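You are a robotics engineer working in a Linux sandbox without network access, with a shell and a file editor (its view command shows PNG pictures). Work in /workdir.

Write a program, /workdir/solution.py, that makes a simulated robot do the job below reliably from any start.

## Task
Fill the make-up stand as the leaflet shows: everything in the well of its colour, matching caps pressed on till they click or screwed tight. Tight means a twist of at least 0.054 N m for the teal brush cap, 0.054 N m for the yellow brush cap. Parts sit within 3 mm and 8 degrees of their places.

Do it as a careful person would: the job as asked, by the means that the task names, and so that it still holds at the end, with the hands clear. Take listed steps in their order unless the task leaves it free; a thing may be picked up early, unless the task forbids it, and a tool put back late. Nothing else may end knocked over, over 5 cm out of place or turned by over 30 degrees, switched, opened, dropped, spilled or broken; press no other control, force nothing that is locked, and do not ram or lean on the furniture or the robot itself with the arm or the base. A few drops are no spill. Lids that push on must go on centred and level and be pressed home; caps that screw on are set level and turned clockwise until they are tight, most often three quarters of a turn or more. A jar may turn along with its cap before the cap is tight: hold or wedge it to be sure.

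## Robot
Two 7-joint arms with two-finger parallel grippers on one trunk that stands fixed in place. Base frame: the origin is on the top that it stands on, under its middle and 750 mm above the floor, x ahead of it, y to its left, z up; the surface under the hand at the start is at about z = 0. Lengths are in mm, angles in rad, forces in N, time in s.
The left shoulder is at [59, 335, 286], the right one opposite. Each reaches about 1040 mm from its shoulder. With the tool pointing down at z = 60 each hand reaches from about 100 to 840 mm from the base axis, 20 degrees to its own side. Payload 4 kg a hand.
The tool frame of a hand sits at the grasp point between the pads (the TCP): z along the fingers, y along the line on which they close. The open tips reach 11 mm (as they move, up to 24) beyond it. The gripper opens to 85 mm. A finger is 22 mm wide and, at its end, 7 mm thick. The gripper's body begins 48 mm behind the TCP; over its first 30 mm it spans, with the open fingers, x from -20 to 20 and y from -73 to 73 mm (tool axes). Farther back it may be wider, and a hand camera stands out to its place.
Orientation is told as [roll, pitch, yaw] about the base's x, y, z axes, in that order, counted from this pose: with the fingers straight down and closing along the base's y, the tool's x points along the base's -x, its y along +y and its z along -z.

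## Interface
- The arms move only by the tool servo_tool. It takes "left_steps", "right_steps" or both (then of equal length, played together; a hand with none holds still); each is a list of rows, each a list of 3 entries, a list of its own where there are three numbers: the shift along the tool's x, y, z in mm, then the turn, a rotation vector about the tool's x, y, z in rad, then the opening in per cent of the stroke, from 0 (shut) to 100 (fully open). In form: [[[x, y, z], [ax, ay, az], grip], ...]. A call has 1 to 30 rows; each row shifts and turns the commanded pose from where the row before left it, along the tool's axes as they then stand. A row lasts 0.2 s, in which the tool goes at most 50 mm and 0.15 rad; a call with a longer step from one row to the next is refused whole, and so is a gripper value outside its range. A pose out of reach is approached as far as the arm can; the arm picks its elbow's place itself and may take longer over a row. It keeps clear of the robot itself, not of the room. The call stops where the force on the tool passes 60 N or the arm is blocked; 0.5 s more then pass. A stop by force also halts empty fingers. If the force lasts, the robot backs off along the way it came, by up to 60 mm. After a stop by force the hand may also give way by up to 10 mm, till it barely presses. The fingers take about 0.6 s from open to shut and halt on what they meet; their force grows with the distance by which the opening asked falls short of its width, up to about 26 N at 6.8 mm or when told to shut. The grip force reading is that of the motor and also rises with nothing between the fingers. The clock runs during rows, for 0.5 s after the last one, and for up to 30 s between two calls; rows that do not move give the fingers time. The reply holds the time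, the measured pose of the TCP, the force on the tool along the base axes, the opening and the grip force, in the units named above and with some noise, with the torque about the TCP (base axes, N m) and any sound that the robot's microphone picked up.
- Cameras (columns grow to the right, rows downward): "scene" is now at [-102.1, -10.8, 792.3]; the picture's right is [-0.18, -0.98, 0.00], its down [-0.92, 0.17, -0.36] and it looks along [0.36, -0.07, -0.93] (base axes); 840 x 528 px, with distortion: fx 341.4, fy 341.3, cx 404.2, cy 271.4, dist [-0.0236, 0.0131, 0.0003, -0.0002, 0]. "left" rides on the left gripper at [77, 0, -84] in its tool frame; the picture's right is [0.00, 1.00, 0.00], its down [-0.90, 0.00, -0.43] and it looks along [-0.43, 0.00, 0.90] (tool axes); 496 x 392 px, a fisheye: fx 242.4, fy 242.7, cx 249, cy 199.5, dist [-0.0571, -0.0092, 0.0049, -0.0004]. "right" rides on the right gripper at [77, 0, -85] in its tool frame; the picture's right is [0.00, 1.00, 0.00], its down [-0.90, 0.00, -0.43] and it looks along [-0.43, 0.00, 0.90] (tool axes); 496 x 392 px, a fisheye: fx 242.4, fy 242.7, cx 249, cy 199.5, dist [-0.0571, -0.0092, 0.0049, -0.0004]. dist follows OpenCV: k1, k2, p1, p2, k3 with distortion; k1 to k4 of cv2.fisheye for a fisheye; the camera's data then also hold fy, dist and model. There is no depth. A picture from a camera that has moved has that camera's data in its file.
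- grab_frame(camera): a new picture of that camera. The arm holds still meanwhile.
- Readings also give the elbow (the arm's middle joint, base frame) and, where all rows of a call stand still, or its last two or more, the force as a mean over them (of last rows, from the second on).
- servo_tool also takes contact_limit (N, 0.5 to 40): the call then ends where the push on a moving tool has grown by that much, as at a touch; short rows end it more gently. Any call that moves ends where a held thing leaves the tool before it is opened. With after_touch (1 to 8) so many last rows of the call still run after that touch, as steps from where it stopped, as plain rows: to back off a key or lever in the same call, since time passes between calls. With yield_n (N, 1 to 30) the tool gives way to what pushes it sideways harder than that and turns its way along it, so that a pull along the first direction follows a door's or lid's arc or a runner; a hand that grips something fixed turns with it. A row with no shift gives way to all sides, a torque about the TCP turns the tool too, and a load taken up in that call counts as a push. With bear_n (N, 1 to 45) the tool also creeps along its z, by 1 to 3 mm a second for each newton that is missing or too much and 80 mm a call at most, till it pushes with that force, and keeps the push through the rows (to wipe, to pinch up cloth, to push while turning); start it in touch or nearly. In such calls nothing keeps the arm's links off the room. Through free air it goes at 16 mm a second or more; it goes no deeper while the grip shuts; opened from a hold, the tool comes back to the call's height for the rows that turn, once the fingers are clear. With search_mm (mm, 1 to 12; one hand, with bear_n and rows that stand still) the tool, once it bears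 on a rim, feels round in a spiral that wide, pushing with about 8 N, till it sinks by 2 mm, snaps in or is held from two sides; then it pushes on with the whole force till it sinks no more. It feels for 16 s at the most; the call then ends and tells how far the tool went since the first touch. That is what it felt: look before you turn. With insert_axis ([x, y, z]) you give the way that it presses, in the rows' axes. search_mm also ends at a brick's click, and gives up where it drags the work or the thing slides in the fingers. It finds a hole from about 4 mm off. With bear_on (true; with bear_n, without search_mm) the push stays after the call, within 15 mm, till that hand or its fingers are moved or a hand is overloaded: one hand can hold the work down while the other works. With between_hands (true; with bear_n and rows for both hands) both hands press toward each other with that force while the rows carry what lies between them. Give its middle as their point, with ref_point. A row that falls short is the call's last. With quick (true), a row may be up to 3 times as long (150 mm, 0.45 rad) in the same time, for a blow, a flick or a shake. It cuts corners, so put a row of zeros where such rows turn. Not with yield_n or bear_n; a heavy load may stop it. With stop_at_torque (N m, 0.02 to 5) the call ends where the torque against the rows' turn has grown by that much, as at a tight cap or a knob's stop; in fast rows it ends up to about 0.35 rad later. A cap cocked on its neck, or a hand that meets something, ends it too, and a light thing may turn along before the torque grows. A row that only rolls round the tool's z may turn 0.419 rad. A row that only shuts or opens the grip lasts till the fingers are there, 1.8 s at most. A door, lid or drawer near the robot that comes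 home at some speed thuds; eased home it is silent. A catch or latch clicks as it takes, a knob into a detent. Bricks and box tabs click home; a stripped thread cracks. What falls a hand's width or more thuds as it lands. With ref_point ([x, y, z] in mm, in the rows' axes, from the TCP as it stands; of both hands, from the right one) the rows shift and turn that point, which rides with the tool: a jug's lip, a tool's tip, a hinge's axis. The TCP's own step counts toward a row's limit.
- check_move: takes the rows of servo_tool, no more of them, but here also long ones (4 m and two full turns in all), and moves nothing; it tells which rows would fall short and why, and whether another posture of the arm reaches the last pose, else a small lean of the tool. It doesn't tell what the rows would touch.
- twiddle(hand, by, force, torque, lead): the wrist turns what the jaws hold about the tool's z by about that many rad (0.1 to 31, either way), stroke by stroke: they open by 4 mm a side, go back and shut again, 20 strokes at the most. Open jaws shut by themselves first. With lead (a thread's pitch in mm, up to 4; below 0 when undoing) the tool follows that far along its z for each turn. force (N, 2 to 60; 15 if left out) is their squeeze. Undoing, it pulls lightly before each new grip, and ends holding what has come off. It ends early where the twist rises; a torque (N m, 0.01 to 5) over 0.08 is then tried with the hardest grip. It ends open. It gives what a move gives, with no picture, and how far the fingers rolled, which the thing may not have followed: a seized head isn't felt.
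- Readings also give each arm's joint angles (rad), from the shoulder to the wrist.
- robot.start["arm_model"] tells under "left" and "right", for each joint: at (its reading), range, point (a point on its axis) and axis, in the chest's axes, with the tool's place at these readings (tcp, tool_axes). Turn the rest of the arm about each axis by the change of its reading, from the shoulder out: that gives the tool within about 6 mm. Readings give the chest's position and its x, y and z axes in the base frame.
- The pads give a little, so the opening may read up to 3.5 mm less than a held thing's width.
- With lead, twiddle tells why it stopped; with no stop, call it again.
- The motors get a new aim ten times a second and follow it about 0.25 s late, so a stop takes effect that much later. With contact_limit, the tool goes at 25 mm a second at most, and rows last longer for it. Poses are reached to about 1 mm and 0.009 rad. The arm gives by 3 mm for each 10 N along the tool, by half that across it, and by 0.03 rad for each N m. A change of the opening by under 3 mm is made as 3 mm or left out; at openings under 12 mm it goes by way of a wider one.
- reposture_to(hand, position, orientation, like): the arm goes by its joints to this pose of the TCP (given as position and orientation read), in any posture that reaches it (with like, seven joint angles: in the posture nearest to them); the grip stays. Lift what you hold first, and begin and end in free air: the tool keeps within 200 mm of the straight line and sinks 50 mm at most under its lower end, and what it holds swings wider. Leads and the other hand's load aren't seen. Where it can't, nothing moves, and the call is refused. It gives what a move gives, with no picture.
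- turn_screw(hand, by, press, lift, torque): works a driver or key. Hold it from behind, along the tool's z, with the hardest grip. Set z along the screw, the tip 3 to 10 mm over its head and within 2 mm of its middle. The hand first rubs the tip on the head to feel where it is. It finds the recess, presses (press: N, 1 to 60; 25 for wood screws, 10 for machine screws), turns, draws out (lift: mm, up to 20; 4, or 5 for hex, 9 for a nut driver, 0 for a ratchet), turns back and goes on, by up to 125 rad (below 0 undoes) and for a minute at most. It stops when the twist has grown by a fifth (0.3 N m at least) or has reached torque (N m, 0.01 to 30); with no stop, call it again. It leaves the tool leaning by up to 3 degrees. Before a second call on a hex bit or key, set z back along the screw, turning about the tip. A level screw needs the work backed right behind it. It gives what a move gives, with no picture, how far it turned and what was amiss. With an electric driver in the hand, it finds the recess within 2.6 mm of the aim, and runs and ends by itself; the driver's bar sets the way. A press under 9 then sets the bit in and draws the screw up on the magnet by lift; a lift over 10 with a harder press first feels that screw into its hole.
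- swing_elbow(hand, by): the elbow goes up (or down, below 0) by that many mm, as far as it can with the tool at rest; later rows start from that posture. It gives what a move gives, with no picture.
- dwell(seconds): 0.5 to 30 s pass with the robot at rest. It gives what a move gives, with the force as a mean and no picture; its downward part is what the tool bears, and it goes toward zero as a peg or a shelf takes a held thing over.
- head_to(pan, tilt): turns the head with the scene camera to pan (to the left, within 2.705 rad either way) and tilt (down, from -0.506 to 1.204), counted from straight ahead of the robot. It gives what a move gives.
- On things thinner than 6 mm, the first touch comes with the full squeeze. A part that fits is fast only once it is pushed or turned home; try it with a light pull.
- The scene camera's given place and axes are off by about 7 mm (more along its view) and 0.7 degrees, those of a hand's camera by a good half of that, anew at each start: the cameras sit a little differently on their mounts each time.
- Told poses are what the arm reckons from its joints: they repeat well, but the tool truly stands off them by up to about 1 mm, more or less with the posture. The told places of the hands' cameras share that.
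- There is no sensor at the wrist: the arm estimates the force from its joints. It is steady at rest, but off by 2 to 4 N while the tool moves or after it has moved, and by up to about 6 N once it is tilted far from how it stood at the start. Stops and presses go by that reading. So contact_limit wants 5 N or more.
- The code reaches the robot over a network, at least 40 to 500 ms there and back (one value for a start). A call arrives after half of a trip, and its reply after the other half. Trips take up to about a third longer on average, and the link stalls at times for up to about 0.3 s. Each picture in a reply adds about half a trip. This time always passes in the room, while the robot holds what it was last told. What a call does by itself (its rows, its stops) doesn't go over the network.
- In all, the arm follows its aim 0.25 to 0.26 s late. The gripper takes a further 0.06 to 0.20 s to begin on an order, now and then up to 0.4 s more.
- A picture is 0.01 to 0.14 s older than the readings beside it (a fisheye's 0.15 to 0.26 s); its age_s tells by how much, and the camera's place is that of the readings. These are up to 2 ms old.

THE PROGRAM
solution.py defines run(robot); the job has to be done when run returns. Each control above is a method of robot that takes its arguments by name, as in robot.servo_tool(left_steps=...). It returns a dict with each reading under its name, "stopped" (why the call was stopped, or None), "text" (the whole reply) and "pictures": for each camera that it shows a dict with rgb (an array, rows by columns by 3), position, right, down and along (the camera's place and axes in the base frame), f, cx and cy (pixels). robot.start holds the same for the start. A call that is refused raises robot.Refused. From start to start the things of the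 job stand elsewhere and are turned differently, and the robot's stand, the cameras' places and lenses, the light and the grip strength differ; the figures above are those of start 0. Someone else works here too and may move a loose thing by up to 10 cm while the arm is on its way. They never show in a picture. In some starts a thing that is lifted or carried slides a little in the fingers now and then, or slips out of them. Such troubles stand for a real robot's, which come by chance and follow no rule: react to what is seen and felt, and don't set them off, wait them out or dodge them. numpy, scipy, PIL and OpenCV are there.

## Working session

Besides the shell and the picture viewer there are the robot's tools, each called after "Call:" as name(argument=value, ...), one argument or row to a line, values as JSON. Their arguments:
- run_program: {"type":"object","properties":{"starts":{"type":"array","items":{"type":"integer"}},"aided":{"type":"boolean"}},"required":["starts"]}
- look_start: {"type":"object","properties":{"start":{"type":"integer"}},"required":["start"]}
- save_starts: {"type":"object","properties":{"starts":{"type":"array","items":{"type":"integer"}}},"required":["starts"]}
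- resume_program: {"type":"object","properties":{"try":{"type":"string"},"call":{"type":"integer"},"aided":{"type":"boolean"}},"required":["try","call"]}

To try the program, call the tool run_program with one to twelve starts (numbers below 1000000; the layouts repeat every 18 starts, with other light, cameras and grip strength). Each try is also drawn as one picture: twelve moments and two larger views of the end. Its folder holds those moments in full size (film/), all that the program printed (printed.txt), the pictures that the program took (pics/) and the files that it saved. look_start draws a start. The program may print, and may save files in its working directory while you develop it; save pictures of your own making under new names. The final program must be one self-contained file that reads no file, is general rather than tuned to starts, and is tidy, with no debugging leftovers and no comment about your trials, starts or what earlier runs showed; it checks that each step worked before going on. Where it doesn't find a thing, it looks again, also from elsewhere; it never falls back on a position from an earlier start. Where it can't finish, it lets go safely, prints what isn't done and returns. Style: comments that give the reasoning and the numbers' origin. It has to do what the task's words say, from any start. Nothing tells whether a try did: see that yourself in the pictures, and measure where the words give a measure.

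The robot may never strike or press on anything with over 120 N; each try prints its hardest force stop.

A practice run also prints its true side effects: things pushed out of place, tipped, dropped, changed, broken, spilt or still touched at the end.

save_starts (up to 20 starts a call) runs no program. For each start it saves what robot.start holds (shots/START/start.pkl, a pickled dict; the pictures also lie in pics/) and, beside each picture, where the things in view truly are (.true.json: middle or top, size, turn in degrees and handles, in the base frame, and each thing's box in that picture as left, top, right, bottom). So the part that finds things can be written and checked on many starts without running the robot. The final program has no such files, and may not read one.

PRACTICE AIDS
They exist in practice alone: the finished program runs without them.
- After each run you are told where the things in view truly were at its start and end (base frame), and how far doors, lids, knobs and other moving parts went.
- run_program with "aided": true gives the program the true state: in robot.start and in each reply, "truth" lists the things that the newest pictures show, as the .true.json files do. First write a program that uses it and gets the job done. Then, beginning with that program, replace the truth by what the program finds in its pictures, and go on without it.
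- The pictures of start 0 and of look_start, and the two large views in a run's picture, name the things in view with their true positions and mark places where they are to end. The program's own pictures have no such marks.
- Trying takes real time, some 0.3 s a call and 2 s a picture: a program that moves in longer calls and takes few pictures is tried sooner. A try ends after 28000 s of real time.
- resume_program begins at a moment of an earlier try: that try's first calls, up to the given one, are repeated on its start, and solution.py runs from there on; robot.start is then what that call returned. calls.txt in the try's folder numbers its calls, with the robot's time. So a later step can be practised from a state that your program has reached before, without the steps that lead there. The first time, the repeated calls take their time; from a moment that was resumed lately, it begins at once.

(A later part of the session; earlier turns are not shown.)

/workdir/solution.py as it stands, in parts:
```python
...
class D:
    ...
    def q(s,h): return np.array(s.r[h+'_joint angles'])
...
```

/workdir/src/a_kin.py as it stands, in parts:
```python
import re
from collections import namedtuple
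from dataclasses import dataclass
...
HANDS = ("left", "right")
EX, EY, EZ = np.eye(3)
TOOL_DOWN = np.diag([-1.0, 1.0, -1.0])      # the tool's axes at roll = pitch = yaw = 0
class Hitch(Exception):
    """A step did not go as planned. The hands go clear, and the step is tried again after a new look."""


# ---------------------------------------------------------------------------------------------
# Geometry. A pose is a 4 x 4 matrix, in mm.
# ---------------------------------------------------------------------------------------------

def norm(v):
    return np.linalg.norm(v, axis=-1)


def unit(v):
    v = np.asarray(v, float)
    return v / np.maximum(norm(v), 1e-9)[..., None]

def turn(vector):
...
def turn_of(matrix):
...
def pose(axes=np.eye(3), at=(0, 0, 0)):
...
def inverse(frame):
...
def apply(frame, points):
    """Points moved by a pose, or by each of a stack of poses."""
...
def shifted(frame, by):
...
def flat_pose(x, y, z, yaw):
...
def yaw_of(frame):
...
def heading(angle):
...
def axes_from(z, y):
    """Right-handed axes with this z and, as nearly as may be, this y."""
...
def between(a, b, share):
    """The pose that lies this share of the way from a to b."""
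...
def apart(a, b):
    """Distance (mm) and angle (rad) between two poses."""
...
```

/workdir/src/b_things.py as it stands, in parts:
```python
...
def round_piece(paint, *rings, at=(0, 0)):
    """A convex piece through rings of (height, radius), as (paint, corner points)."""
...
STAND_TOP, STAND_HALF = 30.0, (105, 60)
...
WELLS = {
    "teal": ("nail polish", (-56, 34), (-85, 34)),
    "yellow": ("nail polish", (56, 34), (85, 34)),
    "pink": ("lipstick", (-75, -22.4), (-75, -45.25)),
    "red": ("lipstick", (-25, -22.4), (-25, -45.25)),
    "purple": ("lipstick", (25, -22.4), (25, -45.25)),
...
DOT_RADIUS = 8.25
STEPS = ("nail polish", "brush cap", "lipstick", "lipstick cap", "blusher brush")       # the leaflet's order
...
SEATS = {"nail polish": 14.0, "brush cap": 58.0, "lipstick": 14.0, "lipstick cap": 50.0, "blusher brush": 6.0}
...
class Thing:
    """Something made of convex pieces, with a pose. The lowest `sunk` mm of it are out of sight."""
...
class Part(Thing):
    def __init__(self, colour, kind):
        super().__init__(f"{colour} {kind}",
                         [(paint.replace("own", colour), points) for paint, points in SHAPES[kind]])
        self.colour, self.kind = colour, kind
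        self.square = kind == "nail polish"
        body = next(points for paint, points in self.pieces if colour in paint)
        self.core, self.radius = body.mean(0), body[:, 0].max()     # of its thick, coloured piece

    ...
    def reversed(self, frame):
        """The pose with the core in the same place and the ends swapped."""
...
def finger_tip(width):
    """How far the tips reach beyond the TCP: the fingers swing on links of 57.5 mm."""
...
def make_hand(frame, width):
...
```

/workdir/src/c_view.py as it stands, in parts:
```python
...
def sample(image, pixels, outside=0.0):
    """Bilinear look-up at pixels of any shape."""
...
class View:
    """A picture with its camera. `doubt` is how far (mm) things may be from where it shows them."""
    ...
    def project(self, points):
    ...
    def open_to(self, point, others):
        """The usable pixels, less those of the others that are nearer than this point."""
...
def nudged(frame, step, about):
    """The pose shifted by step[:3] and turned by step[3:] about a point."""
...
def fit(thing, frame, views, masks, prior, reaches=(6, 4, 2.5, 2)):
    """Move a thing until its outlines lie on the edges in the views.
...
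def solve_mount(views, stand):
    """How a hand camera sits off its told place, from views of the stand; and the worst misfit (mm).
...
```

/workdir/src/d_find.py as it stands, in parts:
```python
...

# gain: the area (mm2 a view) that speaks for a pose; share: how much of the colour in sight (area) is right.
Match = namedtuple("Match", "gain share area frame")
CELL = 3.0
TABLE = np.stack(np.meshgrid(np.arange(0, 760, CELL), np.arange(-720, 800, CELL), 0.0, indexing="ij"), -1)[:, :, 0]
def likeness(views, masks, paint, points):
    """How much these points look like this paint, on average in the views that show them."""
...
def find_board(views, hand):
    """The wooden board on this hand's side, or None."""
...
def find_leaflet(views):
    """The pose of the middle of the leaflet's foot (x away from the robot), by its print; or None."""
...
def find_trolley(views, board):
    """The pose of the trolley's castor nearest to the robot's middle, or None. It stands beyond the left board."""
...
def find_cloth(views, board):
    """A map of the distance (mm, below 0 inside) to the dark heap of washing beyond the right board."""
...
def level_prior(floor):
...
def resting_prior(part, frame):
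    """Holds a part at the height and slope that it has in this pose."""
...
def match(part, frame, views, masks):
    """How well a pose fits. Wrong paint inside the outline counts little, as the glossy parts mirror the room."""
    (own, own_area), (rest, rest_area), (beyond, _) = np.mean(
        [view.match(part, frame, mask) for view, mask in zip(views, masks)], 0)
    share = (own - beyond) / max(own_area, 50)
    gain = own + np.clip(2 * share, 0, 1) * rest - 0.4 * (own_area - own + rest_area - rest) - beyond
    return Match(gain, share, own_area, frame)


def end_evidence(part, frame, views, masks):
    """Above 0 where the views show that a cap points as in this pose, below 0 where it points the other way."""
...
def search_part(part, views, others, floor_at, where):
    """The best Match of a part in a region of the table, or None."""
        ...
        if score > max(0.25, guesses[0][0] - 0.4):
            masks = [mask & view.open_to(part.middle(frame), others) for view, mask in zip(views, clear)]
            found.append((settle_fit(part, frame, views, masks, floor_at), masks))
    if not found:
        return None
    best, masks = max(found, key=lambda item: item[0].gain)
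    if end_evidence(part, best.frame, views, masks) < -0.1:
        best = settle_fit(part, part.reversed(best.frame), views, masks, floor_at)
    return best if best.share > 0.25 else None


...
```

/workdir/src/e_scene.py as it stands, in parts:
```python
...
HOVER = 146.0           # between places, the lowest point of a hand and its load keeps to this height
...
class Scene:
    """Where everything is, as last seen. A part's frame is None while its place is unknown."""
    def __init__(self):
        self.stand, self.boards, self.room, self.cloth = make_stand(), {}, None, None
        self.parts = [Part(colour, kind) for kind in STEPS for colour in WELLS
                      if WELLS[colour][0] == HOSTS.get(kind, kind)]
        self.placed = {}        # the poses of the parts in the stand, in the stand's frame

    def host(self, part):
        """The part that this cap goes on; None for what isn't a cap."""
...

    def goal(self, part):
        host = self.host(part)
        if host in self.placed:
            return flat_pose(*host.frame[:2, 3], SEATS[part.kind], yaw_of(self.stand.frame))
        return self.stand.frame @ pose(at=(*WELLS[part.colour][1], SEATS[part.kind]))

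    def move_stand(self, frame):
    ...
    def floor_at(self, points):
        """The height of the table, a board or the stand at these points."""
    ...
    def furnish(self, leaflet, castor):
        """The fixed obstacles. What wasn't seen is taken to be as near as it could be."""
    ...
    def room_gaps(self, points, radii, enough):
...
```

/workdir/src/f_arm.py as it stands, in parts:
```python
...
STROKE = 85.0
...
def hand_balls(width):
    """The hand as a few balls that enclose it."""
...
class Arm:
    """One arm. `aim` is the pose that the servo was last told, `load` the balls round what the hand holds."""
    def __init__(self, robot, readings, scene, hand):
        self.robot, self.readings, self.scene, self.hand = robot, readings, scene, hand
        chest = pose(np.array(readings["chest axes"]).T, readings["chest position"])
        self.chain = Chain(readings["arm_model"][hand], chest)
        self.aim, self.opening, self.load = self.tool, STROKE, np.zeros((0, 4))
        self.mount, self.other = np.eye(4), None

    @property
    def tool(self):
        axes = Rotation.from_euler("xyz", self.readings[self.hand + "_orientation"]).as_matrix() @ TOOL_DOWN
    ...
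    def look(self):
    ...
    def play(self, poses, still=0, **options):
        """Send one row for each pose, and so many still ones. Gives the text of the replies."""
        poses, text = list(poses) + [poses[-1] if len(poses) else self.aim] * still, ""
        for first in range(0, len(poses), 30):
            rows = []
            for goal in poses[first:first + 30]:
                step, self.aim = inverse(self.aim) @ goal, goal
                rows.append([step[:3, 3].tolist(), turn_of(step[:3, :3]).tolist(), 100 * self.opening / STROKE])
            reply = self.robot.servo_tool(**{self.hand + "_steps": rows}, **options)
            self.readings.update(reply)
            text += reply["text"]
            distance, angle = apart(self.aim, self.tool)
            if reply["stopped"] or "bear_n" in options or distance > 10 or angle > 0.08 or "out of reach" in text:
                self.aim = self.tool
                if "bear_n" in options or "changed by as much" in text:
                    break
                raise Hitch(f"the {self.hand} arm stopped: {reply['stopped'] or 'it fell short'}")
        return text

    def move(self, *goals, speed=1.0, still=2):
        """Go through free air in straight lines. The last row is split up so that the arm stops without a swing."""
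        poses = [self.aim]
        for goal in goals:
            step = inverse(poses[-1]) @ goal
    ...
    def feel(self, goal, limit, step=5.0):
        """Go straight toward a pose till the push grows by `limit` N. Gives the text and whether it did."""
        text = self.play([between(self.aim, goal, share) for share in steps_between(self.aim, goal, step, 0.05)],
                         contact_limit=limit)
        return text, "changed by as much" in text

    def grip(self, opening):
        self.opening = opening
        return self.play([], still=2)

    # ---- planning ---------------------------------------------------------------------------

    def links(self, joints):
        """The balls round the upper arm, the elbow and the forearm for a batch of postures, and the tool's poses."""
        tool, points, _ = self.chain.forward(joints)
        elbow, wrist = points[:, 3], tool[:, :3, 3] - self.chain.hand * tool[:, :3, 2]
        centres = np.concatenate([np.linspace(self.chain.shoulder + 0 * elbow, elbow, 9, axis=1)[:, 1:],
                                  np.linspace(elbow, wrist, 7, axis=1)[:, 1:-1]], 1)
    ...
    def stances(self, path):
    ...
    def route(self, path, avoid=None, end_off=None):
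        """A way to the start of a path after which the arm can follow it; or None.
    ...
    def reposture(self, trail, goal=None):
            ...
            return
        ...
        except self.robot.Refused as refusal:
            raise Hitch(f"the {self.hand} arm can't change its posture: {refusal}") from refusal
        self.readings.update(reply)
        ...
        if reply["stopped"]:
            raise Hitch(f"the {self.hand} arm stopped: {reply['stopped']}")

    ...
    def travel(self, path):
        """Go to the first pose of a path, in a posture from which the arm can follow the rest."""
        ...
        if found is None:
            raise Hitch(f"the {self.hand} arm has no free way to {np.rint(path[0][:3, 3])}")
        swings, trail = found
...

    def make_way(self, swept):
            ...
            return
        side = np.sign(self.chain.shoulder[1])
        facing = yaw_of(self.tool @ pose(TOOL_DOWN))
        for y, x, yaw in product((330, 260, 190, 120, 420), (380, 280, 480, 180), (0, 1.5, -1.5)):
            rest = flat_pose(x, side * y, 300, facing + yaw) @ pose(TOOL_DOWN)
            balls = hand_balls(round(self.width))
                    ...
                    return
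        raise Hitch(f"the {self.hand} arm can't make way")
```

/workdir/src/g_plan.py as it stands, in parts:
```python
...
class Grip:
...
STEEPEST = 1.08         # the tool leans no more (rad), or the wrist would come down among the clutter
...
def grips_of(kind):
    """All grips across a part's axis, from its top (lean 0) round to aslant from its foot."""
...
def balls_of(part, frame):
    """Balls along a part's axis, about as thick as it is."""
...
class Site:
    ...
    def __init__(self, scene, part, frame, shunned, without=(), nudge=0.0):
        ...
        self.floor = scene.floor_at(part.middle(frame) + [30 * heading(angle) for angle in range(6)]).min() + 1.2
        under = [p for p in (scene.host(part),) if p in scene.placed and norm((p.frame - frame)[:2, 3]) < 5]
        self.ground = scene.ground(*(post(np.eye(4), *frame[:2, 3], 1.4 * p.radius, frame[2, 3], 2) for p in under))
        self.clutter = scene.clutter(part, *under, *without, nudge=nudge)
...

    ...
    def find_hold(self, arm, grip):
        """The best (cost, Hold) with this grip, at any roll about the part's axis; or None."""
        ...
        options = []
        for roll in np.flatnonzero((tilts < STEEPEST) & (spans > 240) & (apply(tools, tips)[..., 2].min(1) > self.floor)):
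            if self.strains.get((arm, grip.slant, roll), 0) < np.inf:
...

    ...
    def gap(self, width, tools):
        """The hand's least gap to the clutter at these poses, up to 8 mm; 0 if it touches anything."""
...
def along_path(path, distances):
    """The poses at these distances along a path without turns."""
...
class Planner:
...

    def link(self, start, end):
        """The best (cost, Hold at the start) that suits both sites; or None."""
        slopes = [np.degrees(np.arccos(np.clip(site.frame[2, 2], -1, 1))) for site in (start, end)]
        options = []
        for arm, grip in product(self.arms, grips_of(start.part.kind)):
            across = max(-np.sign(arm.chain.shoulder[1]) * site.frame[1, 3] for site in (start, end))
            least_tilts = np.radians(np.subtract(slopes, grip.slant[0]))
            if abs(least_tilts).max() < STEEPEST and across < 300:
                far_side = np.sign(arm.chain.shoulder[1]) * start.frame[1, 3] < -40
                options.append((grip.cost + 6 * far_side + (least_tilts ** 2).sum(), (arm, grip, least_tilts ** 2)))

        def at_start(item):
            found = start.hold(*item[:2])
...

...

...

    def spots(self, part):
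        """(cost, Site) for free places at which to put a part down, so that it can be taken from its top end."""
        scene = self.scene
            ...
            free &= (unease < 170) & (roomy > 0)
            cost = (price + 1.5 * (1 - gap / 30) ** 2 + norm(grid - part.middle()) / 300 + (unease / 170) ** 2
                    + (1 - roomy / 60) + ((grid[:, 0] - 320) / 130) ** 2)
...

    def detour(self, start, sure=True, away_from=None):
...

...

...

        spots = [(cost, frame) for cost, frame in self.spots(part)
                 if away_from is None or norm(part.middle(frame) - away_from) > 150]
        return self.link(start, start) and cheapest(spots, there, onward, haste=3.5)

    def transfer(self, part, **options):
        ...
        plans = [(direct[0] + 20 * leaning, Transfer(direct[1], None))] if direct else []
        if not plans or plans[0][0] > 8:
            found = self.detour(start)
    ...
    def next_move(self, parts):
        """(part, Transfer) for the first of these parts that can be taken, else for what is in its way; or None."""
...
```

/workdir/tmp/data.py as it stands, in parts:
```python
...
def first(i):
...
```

```bash
cd /workdir && python3 - <<'E'
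p='src/g_plan.py';s=open(p).read()
a=s.index("    def link(self");b=s.index("        def at_start")
s=s[:a]+'''    def link(self, start, end):
        """The best (cost, Hold at the start) that suits both sites; or None."""
        slopes = np.arccos(np.clip([start.frame[2, 2], end.frame[2, 2]], -1, 1))
        grips = grips_of(start.part.kind)
        least_tilts = slopes - np.radians([grip.slant[:1] for grip in grips])
        firmness = 2.5 if end.in_stand else 1       # fitting a part takes a better grip than moving it
        options = [(firmness * grip.cost + 6 * (arm.side * start.frame[1, 3] < -60) + tilts @ tilts,
                    (arm, grip, tilts ** 2))
                   for grip, tilts in zip(grips, least_tilts) if abs(tilts).max() < STEEPEST for arm in self.arms]

'''+s[b:]
s=s.replace("(spans > 240) &","(abs(spans - 475) < 235)\n                                   &")
s=s.replace('''        under = [p for p in (scene.host(part),) if p in scene.placed and norm((p.frame - frame)[:2, 3]) < 5]
''','''        self.in_stand = norm((scene.goal(part) - frame)[:3, 3]) < 8
        under = [p for p in (scene.host(part),) if p in scene.placed and self.in_stand]
''')
s=s.replace("plans[0][0] > 8:","plans[0][0] > 9:")
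open(p,'w').write(s)
p='src/f_arm.py';s=open(p).read()
s=s.replace("        side = np.sign(self.chain.shoulder[1])\n","").replace("side * y, 300","self.side * y, 300")
s=s.replace("self.mount, self.other = np.eye(4), None","self.side, self.mount, self.other = np.sign(self.chain.shoulder[1]), np.eye(4), None")
s=s.replace("rows.append([step[:3, 3].tolist(), turn_of(step[:3, :3]).tolist(), 100 * self.opening / STROKE])","rows.append([step[:3, 3].round(6).tolist(), turn_of(step[:3, :3]).round(8).tolist(),\n                             100 * self.opening / STROKE])")
open(p,'w').write(s)
E
cat > src/h_look.py <<'E'
from g_plan import *
# ---------------------------------------------------------------------------------------------
# Keeping the scene up to date
# ---------------------------------------------------------------------------------------------

class Eyes:
    def __init__(self, robot, scene, arms):
        self.robot, self.scene, self.arms = robot, scene, arms

    def get_bearings(self):
        """Find the boards and the furniture in the first pictures, or else in new ones from higher up."""
        pictures, views = self.robot.start["pictures"].values(), []
        for pan in (0.35, -0.35, None):
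            for picture in pictures:
                views.append(View(picture, np.eye(4), 6))
                views[-1].usable = views[-1].open_to(None, [make_hand(arm.tool, arm.width) for arm in self.arms])
            boards = {hand: find_board(views, hand) for hand in HANDS}
            leaflet, castor = find_leaflet(views), boards["left"] and find_trolley(views, boards["left"])
            if pan is None or all(found is not None for found in (boards["right"], leaflet, castor)):
                break
            self.robot.head_to(pan=pan, tilt=1.15)
            for arm in self.arms:
                arm.move(shifted(arm.aim, 30 * EZ) @ pose(turn(pan * EZ)), speed=0.5)
            pictures = [self.robot.grab_frame(camera=camera)["pictures"][camera] for camera in ("scene", *HANDS)]
        if not all(boards.values()):
            raise Hitch("the boards with the parts are not in sight")
        self.scene.boards, self.leaflet, self.castor = boards, leaflet, castor
        self.scene.furnish(leaflet, castor)

    def look_round(self, arm, centre, height=220, count=4):
        """Views from a hand that points down over a place, or as near to it as it can, and rolls between them."""
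        balls = hand_balls(0)
        rolls = (np.arange(count) - (count - 1) / 2) * 6.1 / count
        shifts = [radius * heading(angle) for radius in range(0, 150, 25) for angle in np.arange(8 if radius else 1) * np.pi / 4]
        for shift in shifts:
            tool = flat_pose(*(centre + shift)[:2], height, yaw_of(arm.aim @ pose(TOOL_DOWN))) @ pose(TOOL_DOWN)
            all_round = tool @ np.array([pose(turn(roll * EZ)) for roll in np.arange(0, 6.2, 0.4)])
            costs, trails = arm.stances([tool])
            if (self.scene.room_gaps(apply(all_round, balls[:, :3]), balls[:, 3], 20).min() < 15
                    or costs.min(initial=np.inf) > 1.6):
                continue
            last_joint = trails[np.argmin(costs + abs(trails[:, 0] - arm.joints)[:, :6].max(1)), 0, 6]
            path = [tool @ pose(turn((roll - last_joint) * arm.chain.signs[6] * EZ))
                    for roll in (rolls if last_joint < 0 else -rolls)]
            if arm.route(path):
                arm.opening = 0.0
                arm.travel(path)
                views = [arm.look()]
                for a, b in zip(path, path[1:]):
                    arm.move(arm.aim @ inverse(a) @ b)
                    views.append(arm.look())
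                return views
        raise Hitch(f"the {arm.hand} hand can't get over {np.rint(centre[:2])}")

    def calibrate(self, arm):
        """Find the stand, and from it the camera's place on the hand. It fails if the stand is moved meanwhile."""
        scene = self.scene
        for _ in range(4):
            middle = between(*(board.frame for board in scene.boards.values()), 0.5)
            views = self.look_round(arm, (middle if scene.stand.frame is None else scene.stand.frame)[:3, 3], 180, 3)
            mount, misfit = solve_mount(views, scene.stand)
            self.find_stand(views)
            if misfit < 0.8:
                arm.mount = mount
                return
        raise Hitch(f"the {arm.hand} camera doesn't show the stand well")

    def survey(self):
        scene = self.scene
        self.get_bearings()
        looks = []
        for arm in self.arms[::-1]:
            self.calibrate(arm)
            views = self.look_round(arm, scene.boards[arm.hand].frame[:3, 3])
            board = scene.boards[arm.hand] = find_board(views, arm.hand) or scene.boards[arm.hand]
            if arm.hand == "right":
                scene.cloth = find_cloth(views, board)
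            else:
                castor = find_trolley(views, board)
                scene.furnish(self.leaflet, self.castor if castor is None else castor)
            looks.append((views, board.frame[:3, 3]))
        self.search(looks)

    def search(self, looks):
        """Look for all missing parts in (views, middle of their region), those with most of their colour first."""
        scene = self.scene
        dots = [Thing("dot", [round_piece(colour, (STAND_TOP, DOT_RADIUS + 1), at=dot)], scene.stand.frame, colour)
                for colour, (_, _, dot) in WELLS.items()]
        for part in sorted(scene.missing(), key=lambda part: part.kind == "lipstick"):
            part.sunk = 24 if part.kind == "blusher brush" else None        # it may stand in its holder
            found = [search_part(part, views, dots + scene.others(), scene.floor_at, norm(TABLE - centre) < 270)
                     for views, centre in looks]
            if any(found):
                part.frame = max(filter(None, found), key=lambda best: best.gain).frame
                part.ends_known = False
                if part.frame[2, 2] < 0.9:
                    part.sunk = None

    def find_missing(self):
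        """Look for missing parts where they were last seen, then all over the table."""
        scene = self.scene
        left, right = (scene.boards[hand].frame[:3, 3] for hand in HANDS)
        places = [part.last_seen for part in scene.missing() if part.last_seen is not None]
        places += [(left + right) / 2 + (x, 0, 0) for x in (70, -110)]
        places += [board + (x, side * y, 0) for x, y in ((0, 0), (130, 60), (-110, 150), (-130, -100))
                   for board, side in ((left, 1), (right, -1))]
        for place in places:
            if not scene.missing():
                return
            try:
                views = self.look_round(self.nearest_arm(place), place)
                self.find_stand(views)
            except Hitch as hitch:
                print(hitch)
                continue
            self.drop_gone(views, place)
            self.search([(views, place * (1, 1, 0))])
        scene.given_up.update(scene.missing())

    def nearest_arm(self, place):
        return min(self.arms, key=lambda arm: norm(arm.chain.shoulder - place) + norm(arm.aim[:3, 3] - place))

    # ---- checks in single pictures ----------------------------------------------------------

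    def masks(self, views, part, frame):
        """What can be seen of a part at this pose in each view."""
        others = self.scene.others(part)
        middle = part.middle(frame)
        if middle[2] < STAND_TOP + 10 and self.scene.floor_at(middle) < STAND_TOP:
            others.append(self.scene.stand)
        twins = [other for other in others if other.colour == part.colour and other is not self.scene.host(part)]
        return [view.open_to(middle, others) & view.open_to(None, twins) for view in views]

    def stand_fit(self, frame, views):
        """The stand's pose near this one; None if too few of its dots are where they should be."""
        scene = self.scene
        scene.move_stand(frame)
        masks = [view.open_to(None, scene.others()) for view in views]

        def prior(trial):
            return np.append(level_prior(0)(trial), (trial - frame)[:2, 3] / 3)

        frame = fit(scene.stand, frame, views, masks, prior)
        rings = [apply(frame, (points + points.mean(0)) / 2) for _, points in scene.stand.pieces[1:]]
        right = sum(likeness(views[-1:], masks[-1:], colour, ring).mean() for colour, ring in zip(WELLS, rings))
        in_sight = sum(sample(masks[-1], views[-1].project(ring)).mean() for ring in rings)
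        return frame if right >= 0.6 * in_sight - 0.3 else None

    def find_stand(self, views):
        """Update the stand's pose; tell how far (mm) its corners have moved."""
        scene, before = self.scene, self.scene.stand.frame
        frame = None if before is None else self.stand_fit(before, views)
        for view in views[::-1]:
            if frame is None and (rough := find_stand(view)) is not None:
                frame = self.stand_fit(rough, [view])
        if frame is None:
            if before is not None:
                scene.move_stand(before)
            raise Hitch("the stand is not in sight")
        scene.move_stand(frame)
        corners = scene.stand.pieces[0][1]
        return np.inf if before is None else norm(apply(scene.stand.frame, corners) - apply(before, corners)).max()

    def drop_gone(self, views, place):
        """Forget the parts round a place that the views no longer show; tell whether there were any."""
        gone = []
        for part in self.scene.others():
            if norm((part.middle() - place)[:2]) < 190 and self.scene.cap_on(part) is None:
                seen = match(part, part.frame, views, self.masks(views, part, part.frame))
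                if seen.area > 90 and seen.own < 0.1:
                    gone.append(part)
        for part in gone:
            self.scene.lose(part)
        return bool(gone)

    def check_round(self, views, place):
        """Make sure that nothing has been moved near a place to which a hand is about to go down."""
        moved = self.find_stand(views) > 8
        if self.drop_gone(views[-1:], place) or moved:
            raise Moved("something has been moved")

    def refit(self, part, views):
        """Correct where a resting part is and how it is turned. Its height and slope stay."""
        before = part.frame
        masks = self.masks(views, part, before)
        frame = fit(part, before, views, masks, resting_prior(part, before))
        seen = match(part, frame, views[-1:], masks[-1:])
        if seen.area > 60 and seen.own < LEAST_SHARE[part.kind]:
            self.scene.lose(part)
            raise Moved(f"the {part.name} is not where it was")
        yaw = turn_of(frame[:3, :3] @ before[:3, :3].T)[2] if part.square or abs(before[2, 2]) < 0.9 else 0.0
        core = apply(before, part.core)
        part.frame = nudged(before, np.append((apply(frame, part.core) - core) * (1, 1, 0), yaw * EZ), core)
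        if part in self.scene.placed:
            self.scene.place(part, part.frame)

    def check_ends(self, part, views):
        """Make sure, from near by, which way a part points."""
        evidence = end_evidence(part, part.frame, views, self.masks(views, part, part.frame))
        if evidence < -0.1 and not part.ends_known:
            part.frame, part.ends_known = part.reversed(part.frame), True
            raise Moved(f"the {part.name} points the other way")
        part.ends_known |= evidence > 0.1

    def in_hand(self, arm, part, held, view):
        """The pose in the tool frame at which a view shows a held part. It can only slide along the pads."""
        tool = arm.tool

        def prior(trial):
            off = inverse(tool) @ trial - held
            return np.concatenate([off[1, :3] / 0.01, apply(off, part.core) / (3, 0.3, 3), off[::2, 2] / 0.03])

        return on_pads(inverse(tool) @ fit(part, tool @ held, [view], [view.usable], prior, (10, 6, 4, 3, 2)), held)


def on_pads(held, like):
    """The nearest pose in the tool frame that is centred between the pads, with its y axis as in `like`."""
    return pose(axes_from(held[:3, 2] * (1, 0, 1), like[:3, 1]), held[:3, 3] * (1, 0, 1))
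E
cat > src/i_job.py <<'E'
from h_look import *
# ---------------------------------------------------------------------------------------------
# The job
# ---------------------------------------------------------------------------------------------

TOUCH = 6.0             # N: just over the 2 to 4 N by which the force reading is off in motion
BUMP = 10.0             # N: ends a move that should meet nothing
TWIST = 0.1             # N m for the brush caps: nearly twice the 0.054 asked, as the reading is rough
TRIES = 12              # moves and hitches for one part before it is given up


class Job:
    def __init__(self, robot):
        self.robot, self.scene = robot, Scene()
        readings = dict(robot.start)
        left, right = self.arms = [Arm(robot, readings, self.scene, hand) for hand in HANDS]
        left.other, right.other = right, left
        self.eyes, self.planner = Eyes(robot, self.scene, self.arms), Planner(self.scene, self.arms)
        self.held = None        # the pose of the part in the hand, in the tool frame
        self.bias = None        # how a picture showed that pose when it was still known

    # ---- taking a part ----------------------------------------------------------------------

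    def lower(self, arm, goal, short=0.0):
        """Go down to a pose, meeting nothing before the last `short` mm."""
        _, touched = arm.feel(goal, BUMP)
        if touched and apart(arm.tool, goal)[0] > short + 1:
            raise Hitch(f"the {arm.hand} hand met something")
        arm.play([], still=2)

    def approach(self, part, hold):
        """Bring the open fingers round a part, looking at it from over the clutter and again from near by."""
        arm, planned = hold.arm, part.frame
        arm.opening = hold.opening
        arm.travel(hold.empty[::-1] + hold.loaded[1:])
        views = []
        for stage in (1, 0):
            views.append(arm.look())
            self.eyes.check_round(views, part.middle())
            self.eyes.refit(part, views)
            if not stage and part not in self.scene.placed:
                self.eyes.check_ends(part, views[-1:])
            path = [part.frame @ inverse(planned) @ tool for tool in hold.empty]
            distance, angle = apart(path[0], hold.empty[0])
            if distance > 12 or angle > 0.2 or (distance > 2.5 or angle > 0.06) and not self.planner.site(
                    part, part.frame, nudge=8).gap(hold.opening, along_path(path, (0, 20, 40, 70))):
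                raise Moved(f"the {part.name} is not quite where it seemed")
            arm.move(path[stage + 1], speed=0.3, still=0)
            arm.way_back = path[stage + 1:]
            self.lower(arm, path[stage], 0 if stage else 2.5)

    def take(self, part, hold):
        arm = hold.arm
        self.approach(part, hold)
        tool = arm.tool
        arm.grip(0.0)
        if not -3.5 < arm.width - 2 * part.radius < 2:      # the pads give by up to 3.5 mm
            width = arm.width
            arm.grip(hold.opening)
            self.scene.lose(part)
            raise Hitch(f"the fingers shut to {width:.1f} mm, not on the {part.name}")
        self.held = on_pads(inverse(tool) @ part.frame, inverse(hold.grip.tool))
        self.bias = self.eyes.in_hand(arm, part, self.held, arm.look()) @ inverse(self.held)
        part.last_seen, part.frame, part.sunk = part.middle(), None, None
        arm.load = balls_of(part, self.held)
        arm.way_back = [shifted(arm.aim, (goal - hold.loaded[0])[:3, 3]) for goal in hold.loaded[1:]]
        arm.withdraw()
        self.look_holding(arm, part)

    def look_holding(self, arm, part):
        """Update how the part sits in the hand, and give the view with the part blanked out."""
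        if arm.width < 3:
            raise Hitch(f"the {part.name} has slipped out")
        view = arm.look()
        seen = self.eyes.in_hand(arm, part, self.bias @ self.held, view)
        held = on_pads(inverse(self.bias) @ seen, self.held)
        if norm(apply(held, part.low[2] * EZ) - apply(self.held, part.low[2] * EZ)) > 1.0:      # more than the noise
            self.held, arm.load = held, balls_of(part, held)
        view.usable = view.open_to(None, [Thing(part.name, part.pieces, arm.tool @ seen)])
        return view

    # ---- putting it down --------------------------------------------------------------------

    def carry(self, arm, part, frames):
        """Bring the held part over the first of these poses at which the hand can leave it."""
        grip = Grip(0.0, inverse(self.held), ())
        for frame in frames:
            site = self.planner.site(part, frame)
            for _ in range(3):
                found = site.find_hold(arm, grip)
                if not found:
                    break
                hold = found[1]
                try:
                    arm.travel(hold.loaded[::-1] + hold.empty[1:])
                    return hold
                except NoWay:
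                    self.planner.shunned.append(hold.loaded[0])
        raise Hitch(f"the hand can't put the {part.name} there as it holds it")

    def release(self, arm, hold):
        arm.grip(hold.opening)
        self.held, arm.load = None, np.zeros((0, 4))
        arm.way_back = [shifted(arm.aim, (goal - hold.empty[0])[:3, 3]) for goal in hold.empty[1:]]
        arm.withdraw()

    def lay_down(self, arm, part, spot=None):
        """Leave the held part at this spot on the table, or at any other that is free."""
        spots = [frame for _, frame in sorted(self.planner.spots(part, arm.aim[:3, 3]), key=lambda item: item[0])]
        hold = self.carry(arm, part, spots if spot is None else [spot] + spots)
        frame = hold.loaded[0] @ self.held
        self.eyes.check_round([self.look_holding(arm, part)], frame[:3, 3])
        arm.way_back = [arm.aim]
        arm.feel(shifted(hold.loaded[0], -4 * EZ), TOUCH)
        if arm.tool[2, 3] > hold.loaded[0][2, 3] + 9:
            self.planner.shunned.append(hold.loaded[0])
            raise Hitch(f"the {part.name} met something before the table")
        part.frame = frame
        self.release(arm, hold)

    def insert(self, arm, part):
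        """Put the held part into its well, or a cap on its host."""
        scene, host = self.scene, self.scene.host(part)
        hold = self.carry(arm, part, [scene.goal(part)])
        roll = inverse(scene.goal(part)) @ hold.loaded[0] @ self.held
        entry = STAND_TOP if host is None else SEATS[host.kind] + host.high[2]
        depth = entry - SEATS[part.kind] - part.low[2]

        def tool_at(height):
            return shifted(scene.goal(part) @ roll, height * EZ) @ inverse(self.held)

        def height():
            return arm.tool[2, 3] - tool_at(0)[2, 3]

        def line_up(views):
            views.append(self.look_holding(arm, part))
            self.eyes.check_round(views, scene.goal(part)[:3, 3])
            if host is not None:
                self.eyes.refit(host, views)
            arm.move(tool_at(max(height(), depth + 5)), speed=0.3)
            return views

        views = line_up([])
        arm.way_back = [arm.aim]
        self.lower(arm, tool_at(depth + 14))
        for feel_round in (False, True):
            views = line_up(views[:1])
            text, _ = arm.feel(tool_at(-9), TOUCH)
            if height() > 4.5 and feel_round:
                text += arm.play([], still=3, bear_n=8, search_mm=5, insert_axis=(-arm.aim[2, :3]).tolist())
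                text += arm.feel(shifted(arm.aim, -(height() + 9) * EZ), TOUCH)[0]
            if height() < 4.5:
                break
            arm.move(shifted(arm.aim, (depth + 14 - height()) * EZ), speed=0.2)
        else:
            self.planner.shunned.append(hold.loaded[0])
            part.ends_known = False
            raise Hitch(f"the {part.name} doesn't go in")
        if host is None or part.kind == "lipstick cap" and ("snap" in text or self.press(arm)):
            scene.done.add(part)
        scene.place(part, scene.goal(part))
        self.release(arm, hold)
        views = [arm.look()]
        self.eyes.find_stand(views)
        self.eyes.refit(part, views)

    # ---- making caps fast -------------------------------------------------------------------

    def press(self, arm):
        """Press straight down from a touch till a cap clicks; tell whether it did. The arm gives 0.4 mm a newton."""
        start, clicked = arm.aim, False
        for limit in (13, 22):
            clicked = clicked or "snap" in arm.feel(shifted(start, -12 * EZ), limit, 1.5)[0] + arm.play([], still=1)
        arm.move(arm.tool, speed=0.1, still=0)
        return clicked

    def top_hold(self, part, tips):
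        """A Hold from straight above with the fingertips at this height on a part in the stand."""
        grip = Grip(0.0, pose(TOOL_DOWN, (tips + finger_tip(2 * part.radius)) * EZ), ())
        site = self.planner.site(part, part.frame)
        near = self.eyes.nearest_arm(part.middle())
        for arm in (near, near.other):
            if found := site.find_hold(arm, grip):
                return found[1]
        raise Hitch(f"no hand gets at the {part.name} from above")

    def press_home(self, part):
        """Press a lipstick cap that didn't click in the grip with the shut fingertips."""
        hold = self.top_hold(part, part.high[2] + 22)
        self.approach(part, hold)
        hold.arm.grip(0.0)
        hold.arm.feel(shifted(hold.arm.aim, -28 * EZ), TOUCH)
        if self.press(hold.arm) or hold.arm.tool[2, 3] < hold.empty[0][2, 3] - 21:
            self.scene.done.add(part)

    def screw_tight(self, part):
        """Turn a brush cap down. Its thread takes two turns of 2.6 mm; the square well holds the bottle."""
        hold = self.top_hold(part, 14)
        arm = hold.arm
        self.approach(part, hold)
        for _ in range(4):
            rolled, tight = arm.twiddle(14, TWIST, 2.6)
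            part.turned += rolled
            if tight and part.turned < 7:       # too early: it sits askew, so back it off
                part.turned -= arm.twiddle(-2, TWIST, None)[0]
            elif tight and rolled < 0.5:        # a fresh grip can't turn it either
                self.scene.place(part, shifted(self.scene.goal(part), -5 * EZ))
                self.scene.done.add(part)
                break
        arm.grip(hold.opening)

    # ---- the whole --------------------------------------------------------------------------

    def deliver(self, arm, part, spot):
        """Bring the held part to a spot or (None) to its place. After a hitch it is laid down to be taken anew."""
        give_up = False
        for _ in range(6):
            try:
                if spot is None and not give_up:
                    self.insert(arm, part)
                else:
                    self.lay_down(arm, part, spot)
                return
            except Hitch as hitch:
                if self.held is None:
                    raise
                if arm.width < 3 or isinstance(hitch, Dropped):
                    break
                print(f"{part.name}: {hitch}")
                host = self.scene.host(part)
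                give_up = not isinstance(hitch, Moved) or host is not None and host not in self.scene.placed
                arm.withdraw()
        else:
            arm.way_back = [arm.aim]
            arm.feel(shifted(arm.aim, -HOVER * EZ), TOUCH)
        part.last_seen = arm.tool[:3, 3]
        self.held, arm.load = None, np.zeros((0, 4))
        arm.grip(2 * part.radius + 12)
        raise Moved("it is out of the hand")

    def advance(self, parts, tries):
        """Make one move toward finishing these parts."""
        scene = self.scene
        for part in parts:
            if part in scene.placed:
                tries[part] += 1
                (self.screw_tight if part.kind == "brush cap" else self.press_home)(part)
                return
        # Lying parts go in aslant, which is easier while the stand is emptier.
        move = self.planner.next_move(sorted(parts, key=lambda p: (tries[p] // 4, p.frame[2, 2] > 0.99, -tries[p])))
        if move is None:
            tries.update(parts * 4)
            for part in parts:
                scene.lose(part)
            raise Hitch("no hand gets at the " + " or the ".join(part.name for part in parts))
        part, (hold, spot) = move
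        tries[part if part in parts else parts[0]] += 1
        try:
            self.take(part, hold)
        except Hitch as hitch:
            if not isinstance(hitch, (Moved, Dropped)):
                self.planner.shunned.append(hold.empty[0])
            if self.held is None:
                raise
        self.deliver(hold.arm, part, spot)

    def do_step(self, kind):
        scene, tries = self.scene, Counter()
        while True:
            try:
                for arm in self.arms:
                    arm.withdraw()
                self.eyes.find_missing()
                parts = [part for part in scene.others(*scene.done) if part.kind == kind and tries[part] < TRIES
                         and scene.host(part) in (None, *scene.done)]
                if not parts:
                    return
                self.advance(parts, tries)
            except Hitch as hitch:
                print(f"{kind}: {hitch}")

    def inspect(self):
        """Look the filled stand over, and take the hand away from it."""
        middle = self.scene.stand.frame[:3, 3]
        arm = self.eyes.nearest_arm(middle)
        views = self.eyes.look_round(arm, middle)
        self.eyes.find_stand(views)
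        self.eyes.drop_gone(views, middle)
        arm.move(shifted(arm.aim, 60 * EZ))

    def run(self):
        self.eyes.survey()
        for _ in range(2):
            for kind in STEPS:
                self.do_step(kind)
            self.inspect()
            if len(self.scene.done) == len(self.scene.parts):
                return


def run(robot):
    job = Job(robot)
    try:
        job.run()
    except Hitch as hitch:
        print(f"Stopped: {hitch}")
    left_over = [part.name for part in job.scene.parts if part not in job.scene.done]
    print("Not done: " + ", ".join(left_over) if left_over else "The stand is filled.")
E
python3 - <<'E'
p='/workdir/src/a_kin.py';s=open(p).read()
s=s.replace("from collections import namedtuple","from collections import Counter, namedtuple")
s=s.replace('''after a new look."""
''','''after a new look."""


class Moved(Hitch):
    """Something isn't where it was thought to be."""


class Dropped(Hitch):
    """The held part has left the fingers."""


class NoWay(Hitch):
    """An arm can't get somewhere, and hasn't set out."""
''')
open(p,'w').write(s)
p='/workdir/src/b_things.py';s=open(p).read()
s=s.replace('''        self.square = kind == "nail polish"
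''','''        self.square = kind == "nail polish"
        self.last_seen, self.ends_known, self.turned = None, False, 0.0
''')
open(p,'w').write(s)
p='/workdir/src/d_find.py';s=open(p).read()
s=s.replace('''# gain: the area (mm2 a view) that speaks for a pose; share: how much of the colour in sight (area) is right.
Match = namedtuple("Match", "gain share area frame")
''','''# gain: the area (mm2 a view) that speaks for a pose. Of the coloured area in sight, `own` is the share that has
# the colour, and `share` the same less what spills over the outline.
Match = namedtuple("Match", "gain share own area frame")
LEAST_SHARE = {"nail polish": 0.45, "brush cap": 0.4, "lipstick": 0.25, "lipstick cap": 0.4, "blusher brush": 0.3}
''').replace("return Match(gain, share, own_area, frame)","return Match(gain, share, own / max(own_area, 1), own_area, frame)").replace("best.share > 0.25","best.share > LEAST_SHARE[part.kind]")
open(p,'w').write(s)
p='/workdir/src/e_scene.py';s=open(p).read()
s=s.replace('''in the stand's frame
''','''in the stand's frame
        self.done, self.given_up = set(), set()
''')
s=s.replace('''    def goal(self, part):''','''    def cap_on(self, part):
        return next((cap for cap in self.placed if self.host(cap) is part), None)

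    def missing(self):
        return [part for part in self.parts if part.frame is None and part not in self.given_up]

    def place(self, part, frame):
        part.frame, part.sunk = frame, max(STAND_TOP - frame[2, 3], 0.1)
        self.placed[part] = inverse(self.stand.frame) @ frame

    def lose(self, part):
        part.last_seen, part.frame, part.turned = part.middle(), None, 0.0
        self.placed.pop(part, None)
        self.done.discard(part)

    def goal(self, part):''')
open(p,'w').write(s)
p='/workdir/src/g_plan.py';s=open(p).read()
s=s.replace("def spots(self, part):","def spots(self, part, near):").replace("norm(grid - part.middle()) / 300","norm((grid - near)[:, :2]) / 300").replace("self.spots(part)\n","self.spots(part, part.middle())\n").replace("(cost, Site) for free places","(cost, pose) for free places")
open(p,'w').write(s)
p='/workdir/src/f_arm.py';s=open(p).read()
s=s.replace('''raise Hitch(f"the {self.hand} arm has no free way''','''raise NoWay(f"the {self.hand} arm has no free way''').replace('''raise Hitch(f"the {self.hand} arm can't make way")''','''raise NoWay(f"the {self.hand} arm can't make way")''').replace('''raise Hitch(f"the {self.hand} arm can't change''','''raise NoWay(f"the {self.hand} arm can't change''')
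s=s.replace('''np.eye(4), None

    @property''','''np.eye(4), None
        self.way_back = []      # the poses by which the hand gets out of the clutter

    @property''')
s=s.replace('''                if "bear_n" in options or "changed by as much" in text:
                    break
                raise Hitch(f"the {self.hand} arm stopped: {reply['stopped'] or 'it fell short'}")
        return text
''','''                if "bear_n" in options or "changed by as much" in text:
                    break
                raise self.halted(reply)
        return text

    def halted(self, reply):
        why = reply["stopped"] or "it fell short"
        return (Dropped if len(self.load) and "left the" in why else Hitch)(f"the {self.hand} arm stopped: {why}")
''')
s=s.replace('''            raise Hitch(f"the {self.hand} arm stopped: {reply['stopped']}")''','''            raise self.halted(reply)''')
s=s.replace('''    # ---- planning''','''    def withdraw(self):
        path, self.way_back = self.way_back, []
        if path:
            self.move(*path, speed=0.4)

    def twiddle(self, by, torque, lead):
        """Turn what stands between the fingers. Gives how far they rolled and whether the torque was reached."""
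        reply = self.robot.twiddle(hand=self.hand, by=by, force=15, torque=torque, **({"lead": lead} if lead else {}))
        self.readings.update(reply)
        self.aim, self.opening = self.tool, self.width
        rolled = re.search(r"fingers rolled: *-?([\\d.]*\\d)", reply["text"])
        return float(rolled[1]) if rolled else 0.0, "rose to the torque" in reply["text"]

    # ---- planning''')
open(p,'w').write(s)
E
cat > tmp/devwrap.py <<'E'


# ===== dev logging =====
import pickle, time, traceback, builtins, sys
np.set_printoptions(precision=1, suppress=True, linewidth=200)
_LOG = open('log.txt', 'w'); _ST = dict(t=0.0, n=0, truth={}, job=None, pics=[], hitches=0)
def log(*a): builtins.print(f"{_ST['t']:7.1f}", *a, file=_LOG, flush=True)
def print(*a):
    _ST['hitches'] += 1; log('PRINT', *a)
class _Proxy:
    def __init__(s, r): s._r = r; s.start = r.start; s.Refused = r.Refused
    def __getattr__(s, name):
        f = getattr(s._r, name)
        def call(**k):
            try: r = f(**k)
            except s._r.Refused as e: log('REFUSED', name, e); raise
            _ST['n'] += 1; _ST['t'] = r.get('time', _ST['t']); j = _ST['job']
            if r.get('truth'): _ST['truth'].update({t['name']: t for t in r['truth']})
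            if name == 'grab_frame':
                p = r['pictures'][k['camera']]
                _ST['pics'].append(dict(cam=k['camera'], t=_ST['t'], call=_ST['n'], p={a: b for a, b in p.items() if a != 'rgb'}, truth=r.get('truth'), who=[fr.name for fr in traceback.extract_stack()[-6:-2]],
                    tool={a.hand: a.tool for a in j.arms}, width={a.hand: a.width for a in j.arms}, mount={a.hand: a.mount for a in j.arms}, held=j.held, part=_ST.get('part'),
                    stand=j.scene.stand.frame, boards={h: b.frame for h, b in j.scene.boards.items()}, parts={q.name: (q.frame, q.sunk) for q in j.scene.parts}, placed=[q.name for q in j.scene.placed]))
                pickle.dump(_ST['pics'], open('pics.pkl', 'wb')); log(f"#{_ST['n']} pic {len(_ST['pics'])}")
            elif name != 'head_to':
                h = k.get('hand') or ('left' if 'left_steps' in k else 'right')
                extra = [l.replace("the force on the tool changed by as much as was asked; the commanded pose now lies on the row's line, as far along as the tool got", 'TOUCH') for l in r['text'].split('\n') if not l.startswith(('left_', 'right_', 'time', 'chest', 'head pan', 'left joints', 'right joints', 'hardest press', 'stops so'))]
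                who = [fr.name for fr in traceback.extract_stack()[-4:-1] if fr.name != 'play']
                log(f"#{_ST['n']}", h[0], '.'.join(who), len(k.get(h + '_steps', [])), np.array(r[h + '_position']), 'F', np.array(r[h + '_wrist_force']), 'w', r[h + '_gripper_width'], *extra,
                    *(['miss', np.round(abs(np.array(k['like']) - r[h + '_joint angles']).max(), 2)] if 'like' in k else []))
            return r
        return call
def _err(part, frame):
    t = _ST['truth'].get(part.name)
    if t is None or frame is None: return ''
    return f"err {part.middle(frame) - t['centre']} tilt {np.degrees(np.arccos(np.clip(frame[2, 2], -1, 1))):.0f}/{t['tilt']}"
def _wrap(cls, name, before=None, after=None):
    f = getattr(cls, name) if isinstance(cls, type) else cls[name]
    def g(*a, **k):
        c = before(*a, **k) if before else None; t0 = time.process_time()
        r = f(*a, **k)
        if after: after(r, c, time.process_time() - t0, *a, **k)
        return r
    setattr(cls, name, g) if isinstance(cls, type) else cls.__setitem__(name, g)
def _pose(p, f): return 'None' if f is None else f"{p.middle(f)} z{np.round(f[:3, 2], 2).tolist()}"
def _take(j, part, hold): _ST['part'] = part.name
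_wrap(Job, 'take', _take)
_wrap(globals(), 'solve_mount', None, lambda r, c, dt, *a: log('MOUNT', r[0][:3, 3], round(r[1], 2)))
_wrap(Eyes, 'search', lambda e, l: e.scene.missing(), lambda r, c, dt, e, l: [log('FOUND', p.name, _pose(p, p.frame), _err(p, p.frame)) for p in c])
_wrap(Eyes, 'refit', lambda e, p, v: p.frame, lambda r, c, dt, e, p, v: log('refit', p.name, p.middle() - p.middle(c), f'{np.degrees(apart(c, p.frame)[1]):.1f}deg', _err(p, p.frame)))
_wrap(Eyes, 'find_stand', None, lambda r, c, dt, e, v: r > 1 and log('stand moved', round(r, 1), _err(Thing('make-up stand', e.scene.stand.pieces), e.scene.stand.frame)))
_wrap(Eyes, 'in_hand', None, lambda r, c, dt, e, arm, p, held, v: log('inhand', p.name, 'low', apply(inverse(held) @ r, p.low[2] * EZ) - p.low[2] * EZ, f'{np.degrees(turn_of((inverse(held) @ r)[:3, :3])[1]):.1f}deg', _err(p, arm.tool @ _ST['job'].held)))
_wrap(Scene, 'lose', lambda s, p: log('LOSE', p.name))
_wrap(Scene, 'furnish', lambda s, l, c: log('ROOM', *[None if f is None else f[:2, 3] for f in (l, c, s.boards['left'].frame, s.boards['right'].frame)]))
_wrap(Planner, 'next_move', None, lambda r, c, dt, *a: log('PLAN', f'{dt:.1f}s', *([r[0].name, _pose(r[0], r[0].frame), r[1].hold.arm.hand, r[1].hold.grip.slant, round(r[1].hold.grip.cost, 1), r[1].hold.opening, '->', _pose(r[0], r[1].spot)] if r else ['NONE'])))
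_wrap(Job, '__init__', lambda j, r: _ST.update(job=j))
_run = run
def run(robot):
    try: _run(_Proxy(robot))
    except Exception: log('CRASH', traceback.format_exc()); builtins.print('CRASH'); return
    finally: log('CPU', round(time.process_time()))
    j = _ST['job']; builtins.print('done', len(j.scene.done), 'hitches', _ST['hitches'] - 1)
E
cat > build.sh <<'E'
#!/bin/bash
# build.sh [dev [extra files]]
cd /workdir
{ cat src/a_kin.py; for f in src/[b-z]_*.py; do echo; echo; tail -n +2 $f; done; } > tmp/built.py
if [ "$1" = dev ]; then shift; cat tmp/built.py tmp/devwrap.py "$@" > solution.py; else cp tmp/built.py solution.py; fi
python3 -m py_compile solution.py && wc -l solution.py
E
chmod +x build.sh; ./build.sh dev; python3 -m pyflakes tmp/built.py 2>&1 | head; ls runs/011*/pics | head -5; grep -rh -i "left the\|leaves\|slip" runs/*/printed.txt runs/*/calls.txt | head -3
```

```text
2126 solution.py
python3.13: No module named pyflakes
041_scene.json
041_scene.png
042_right.json
042_right.png
046_right.json
```

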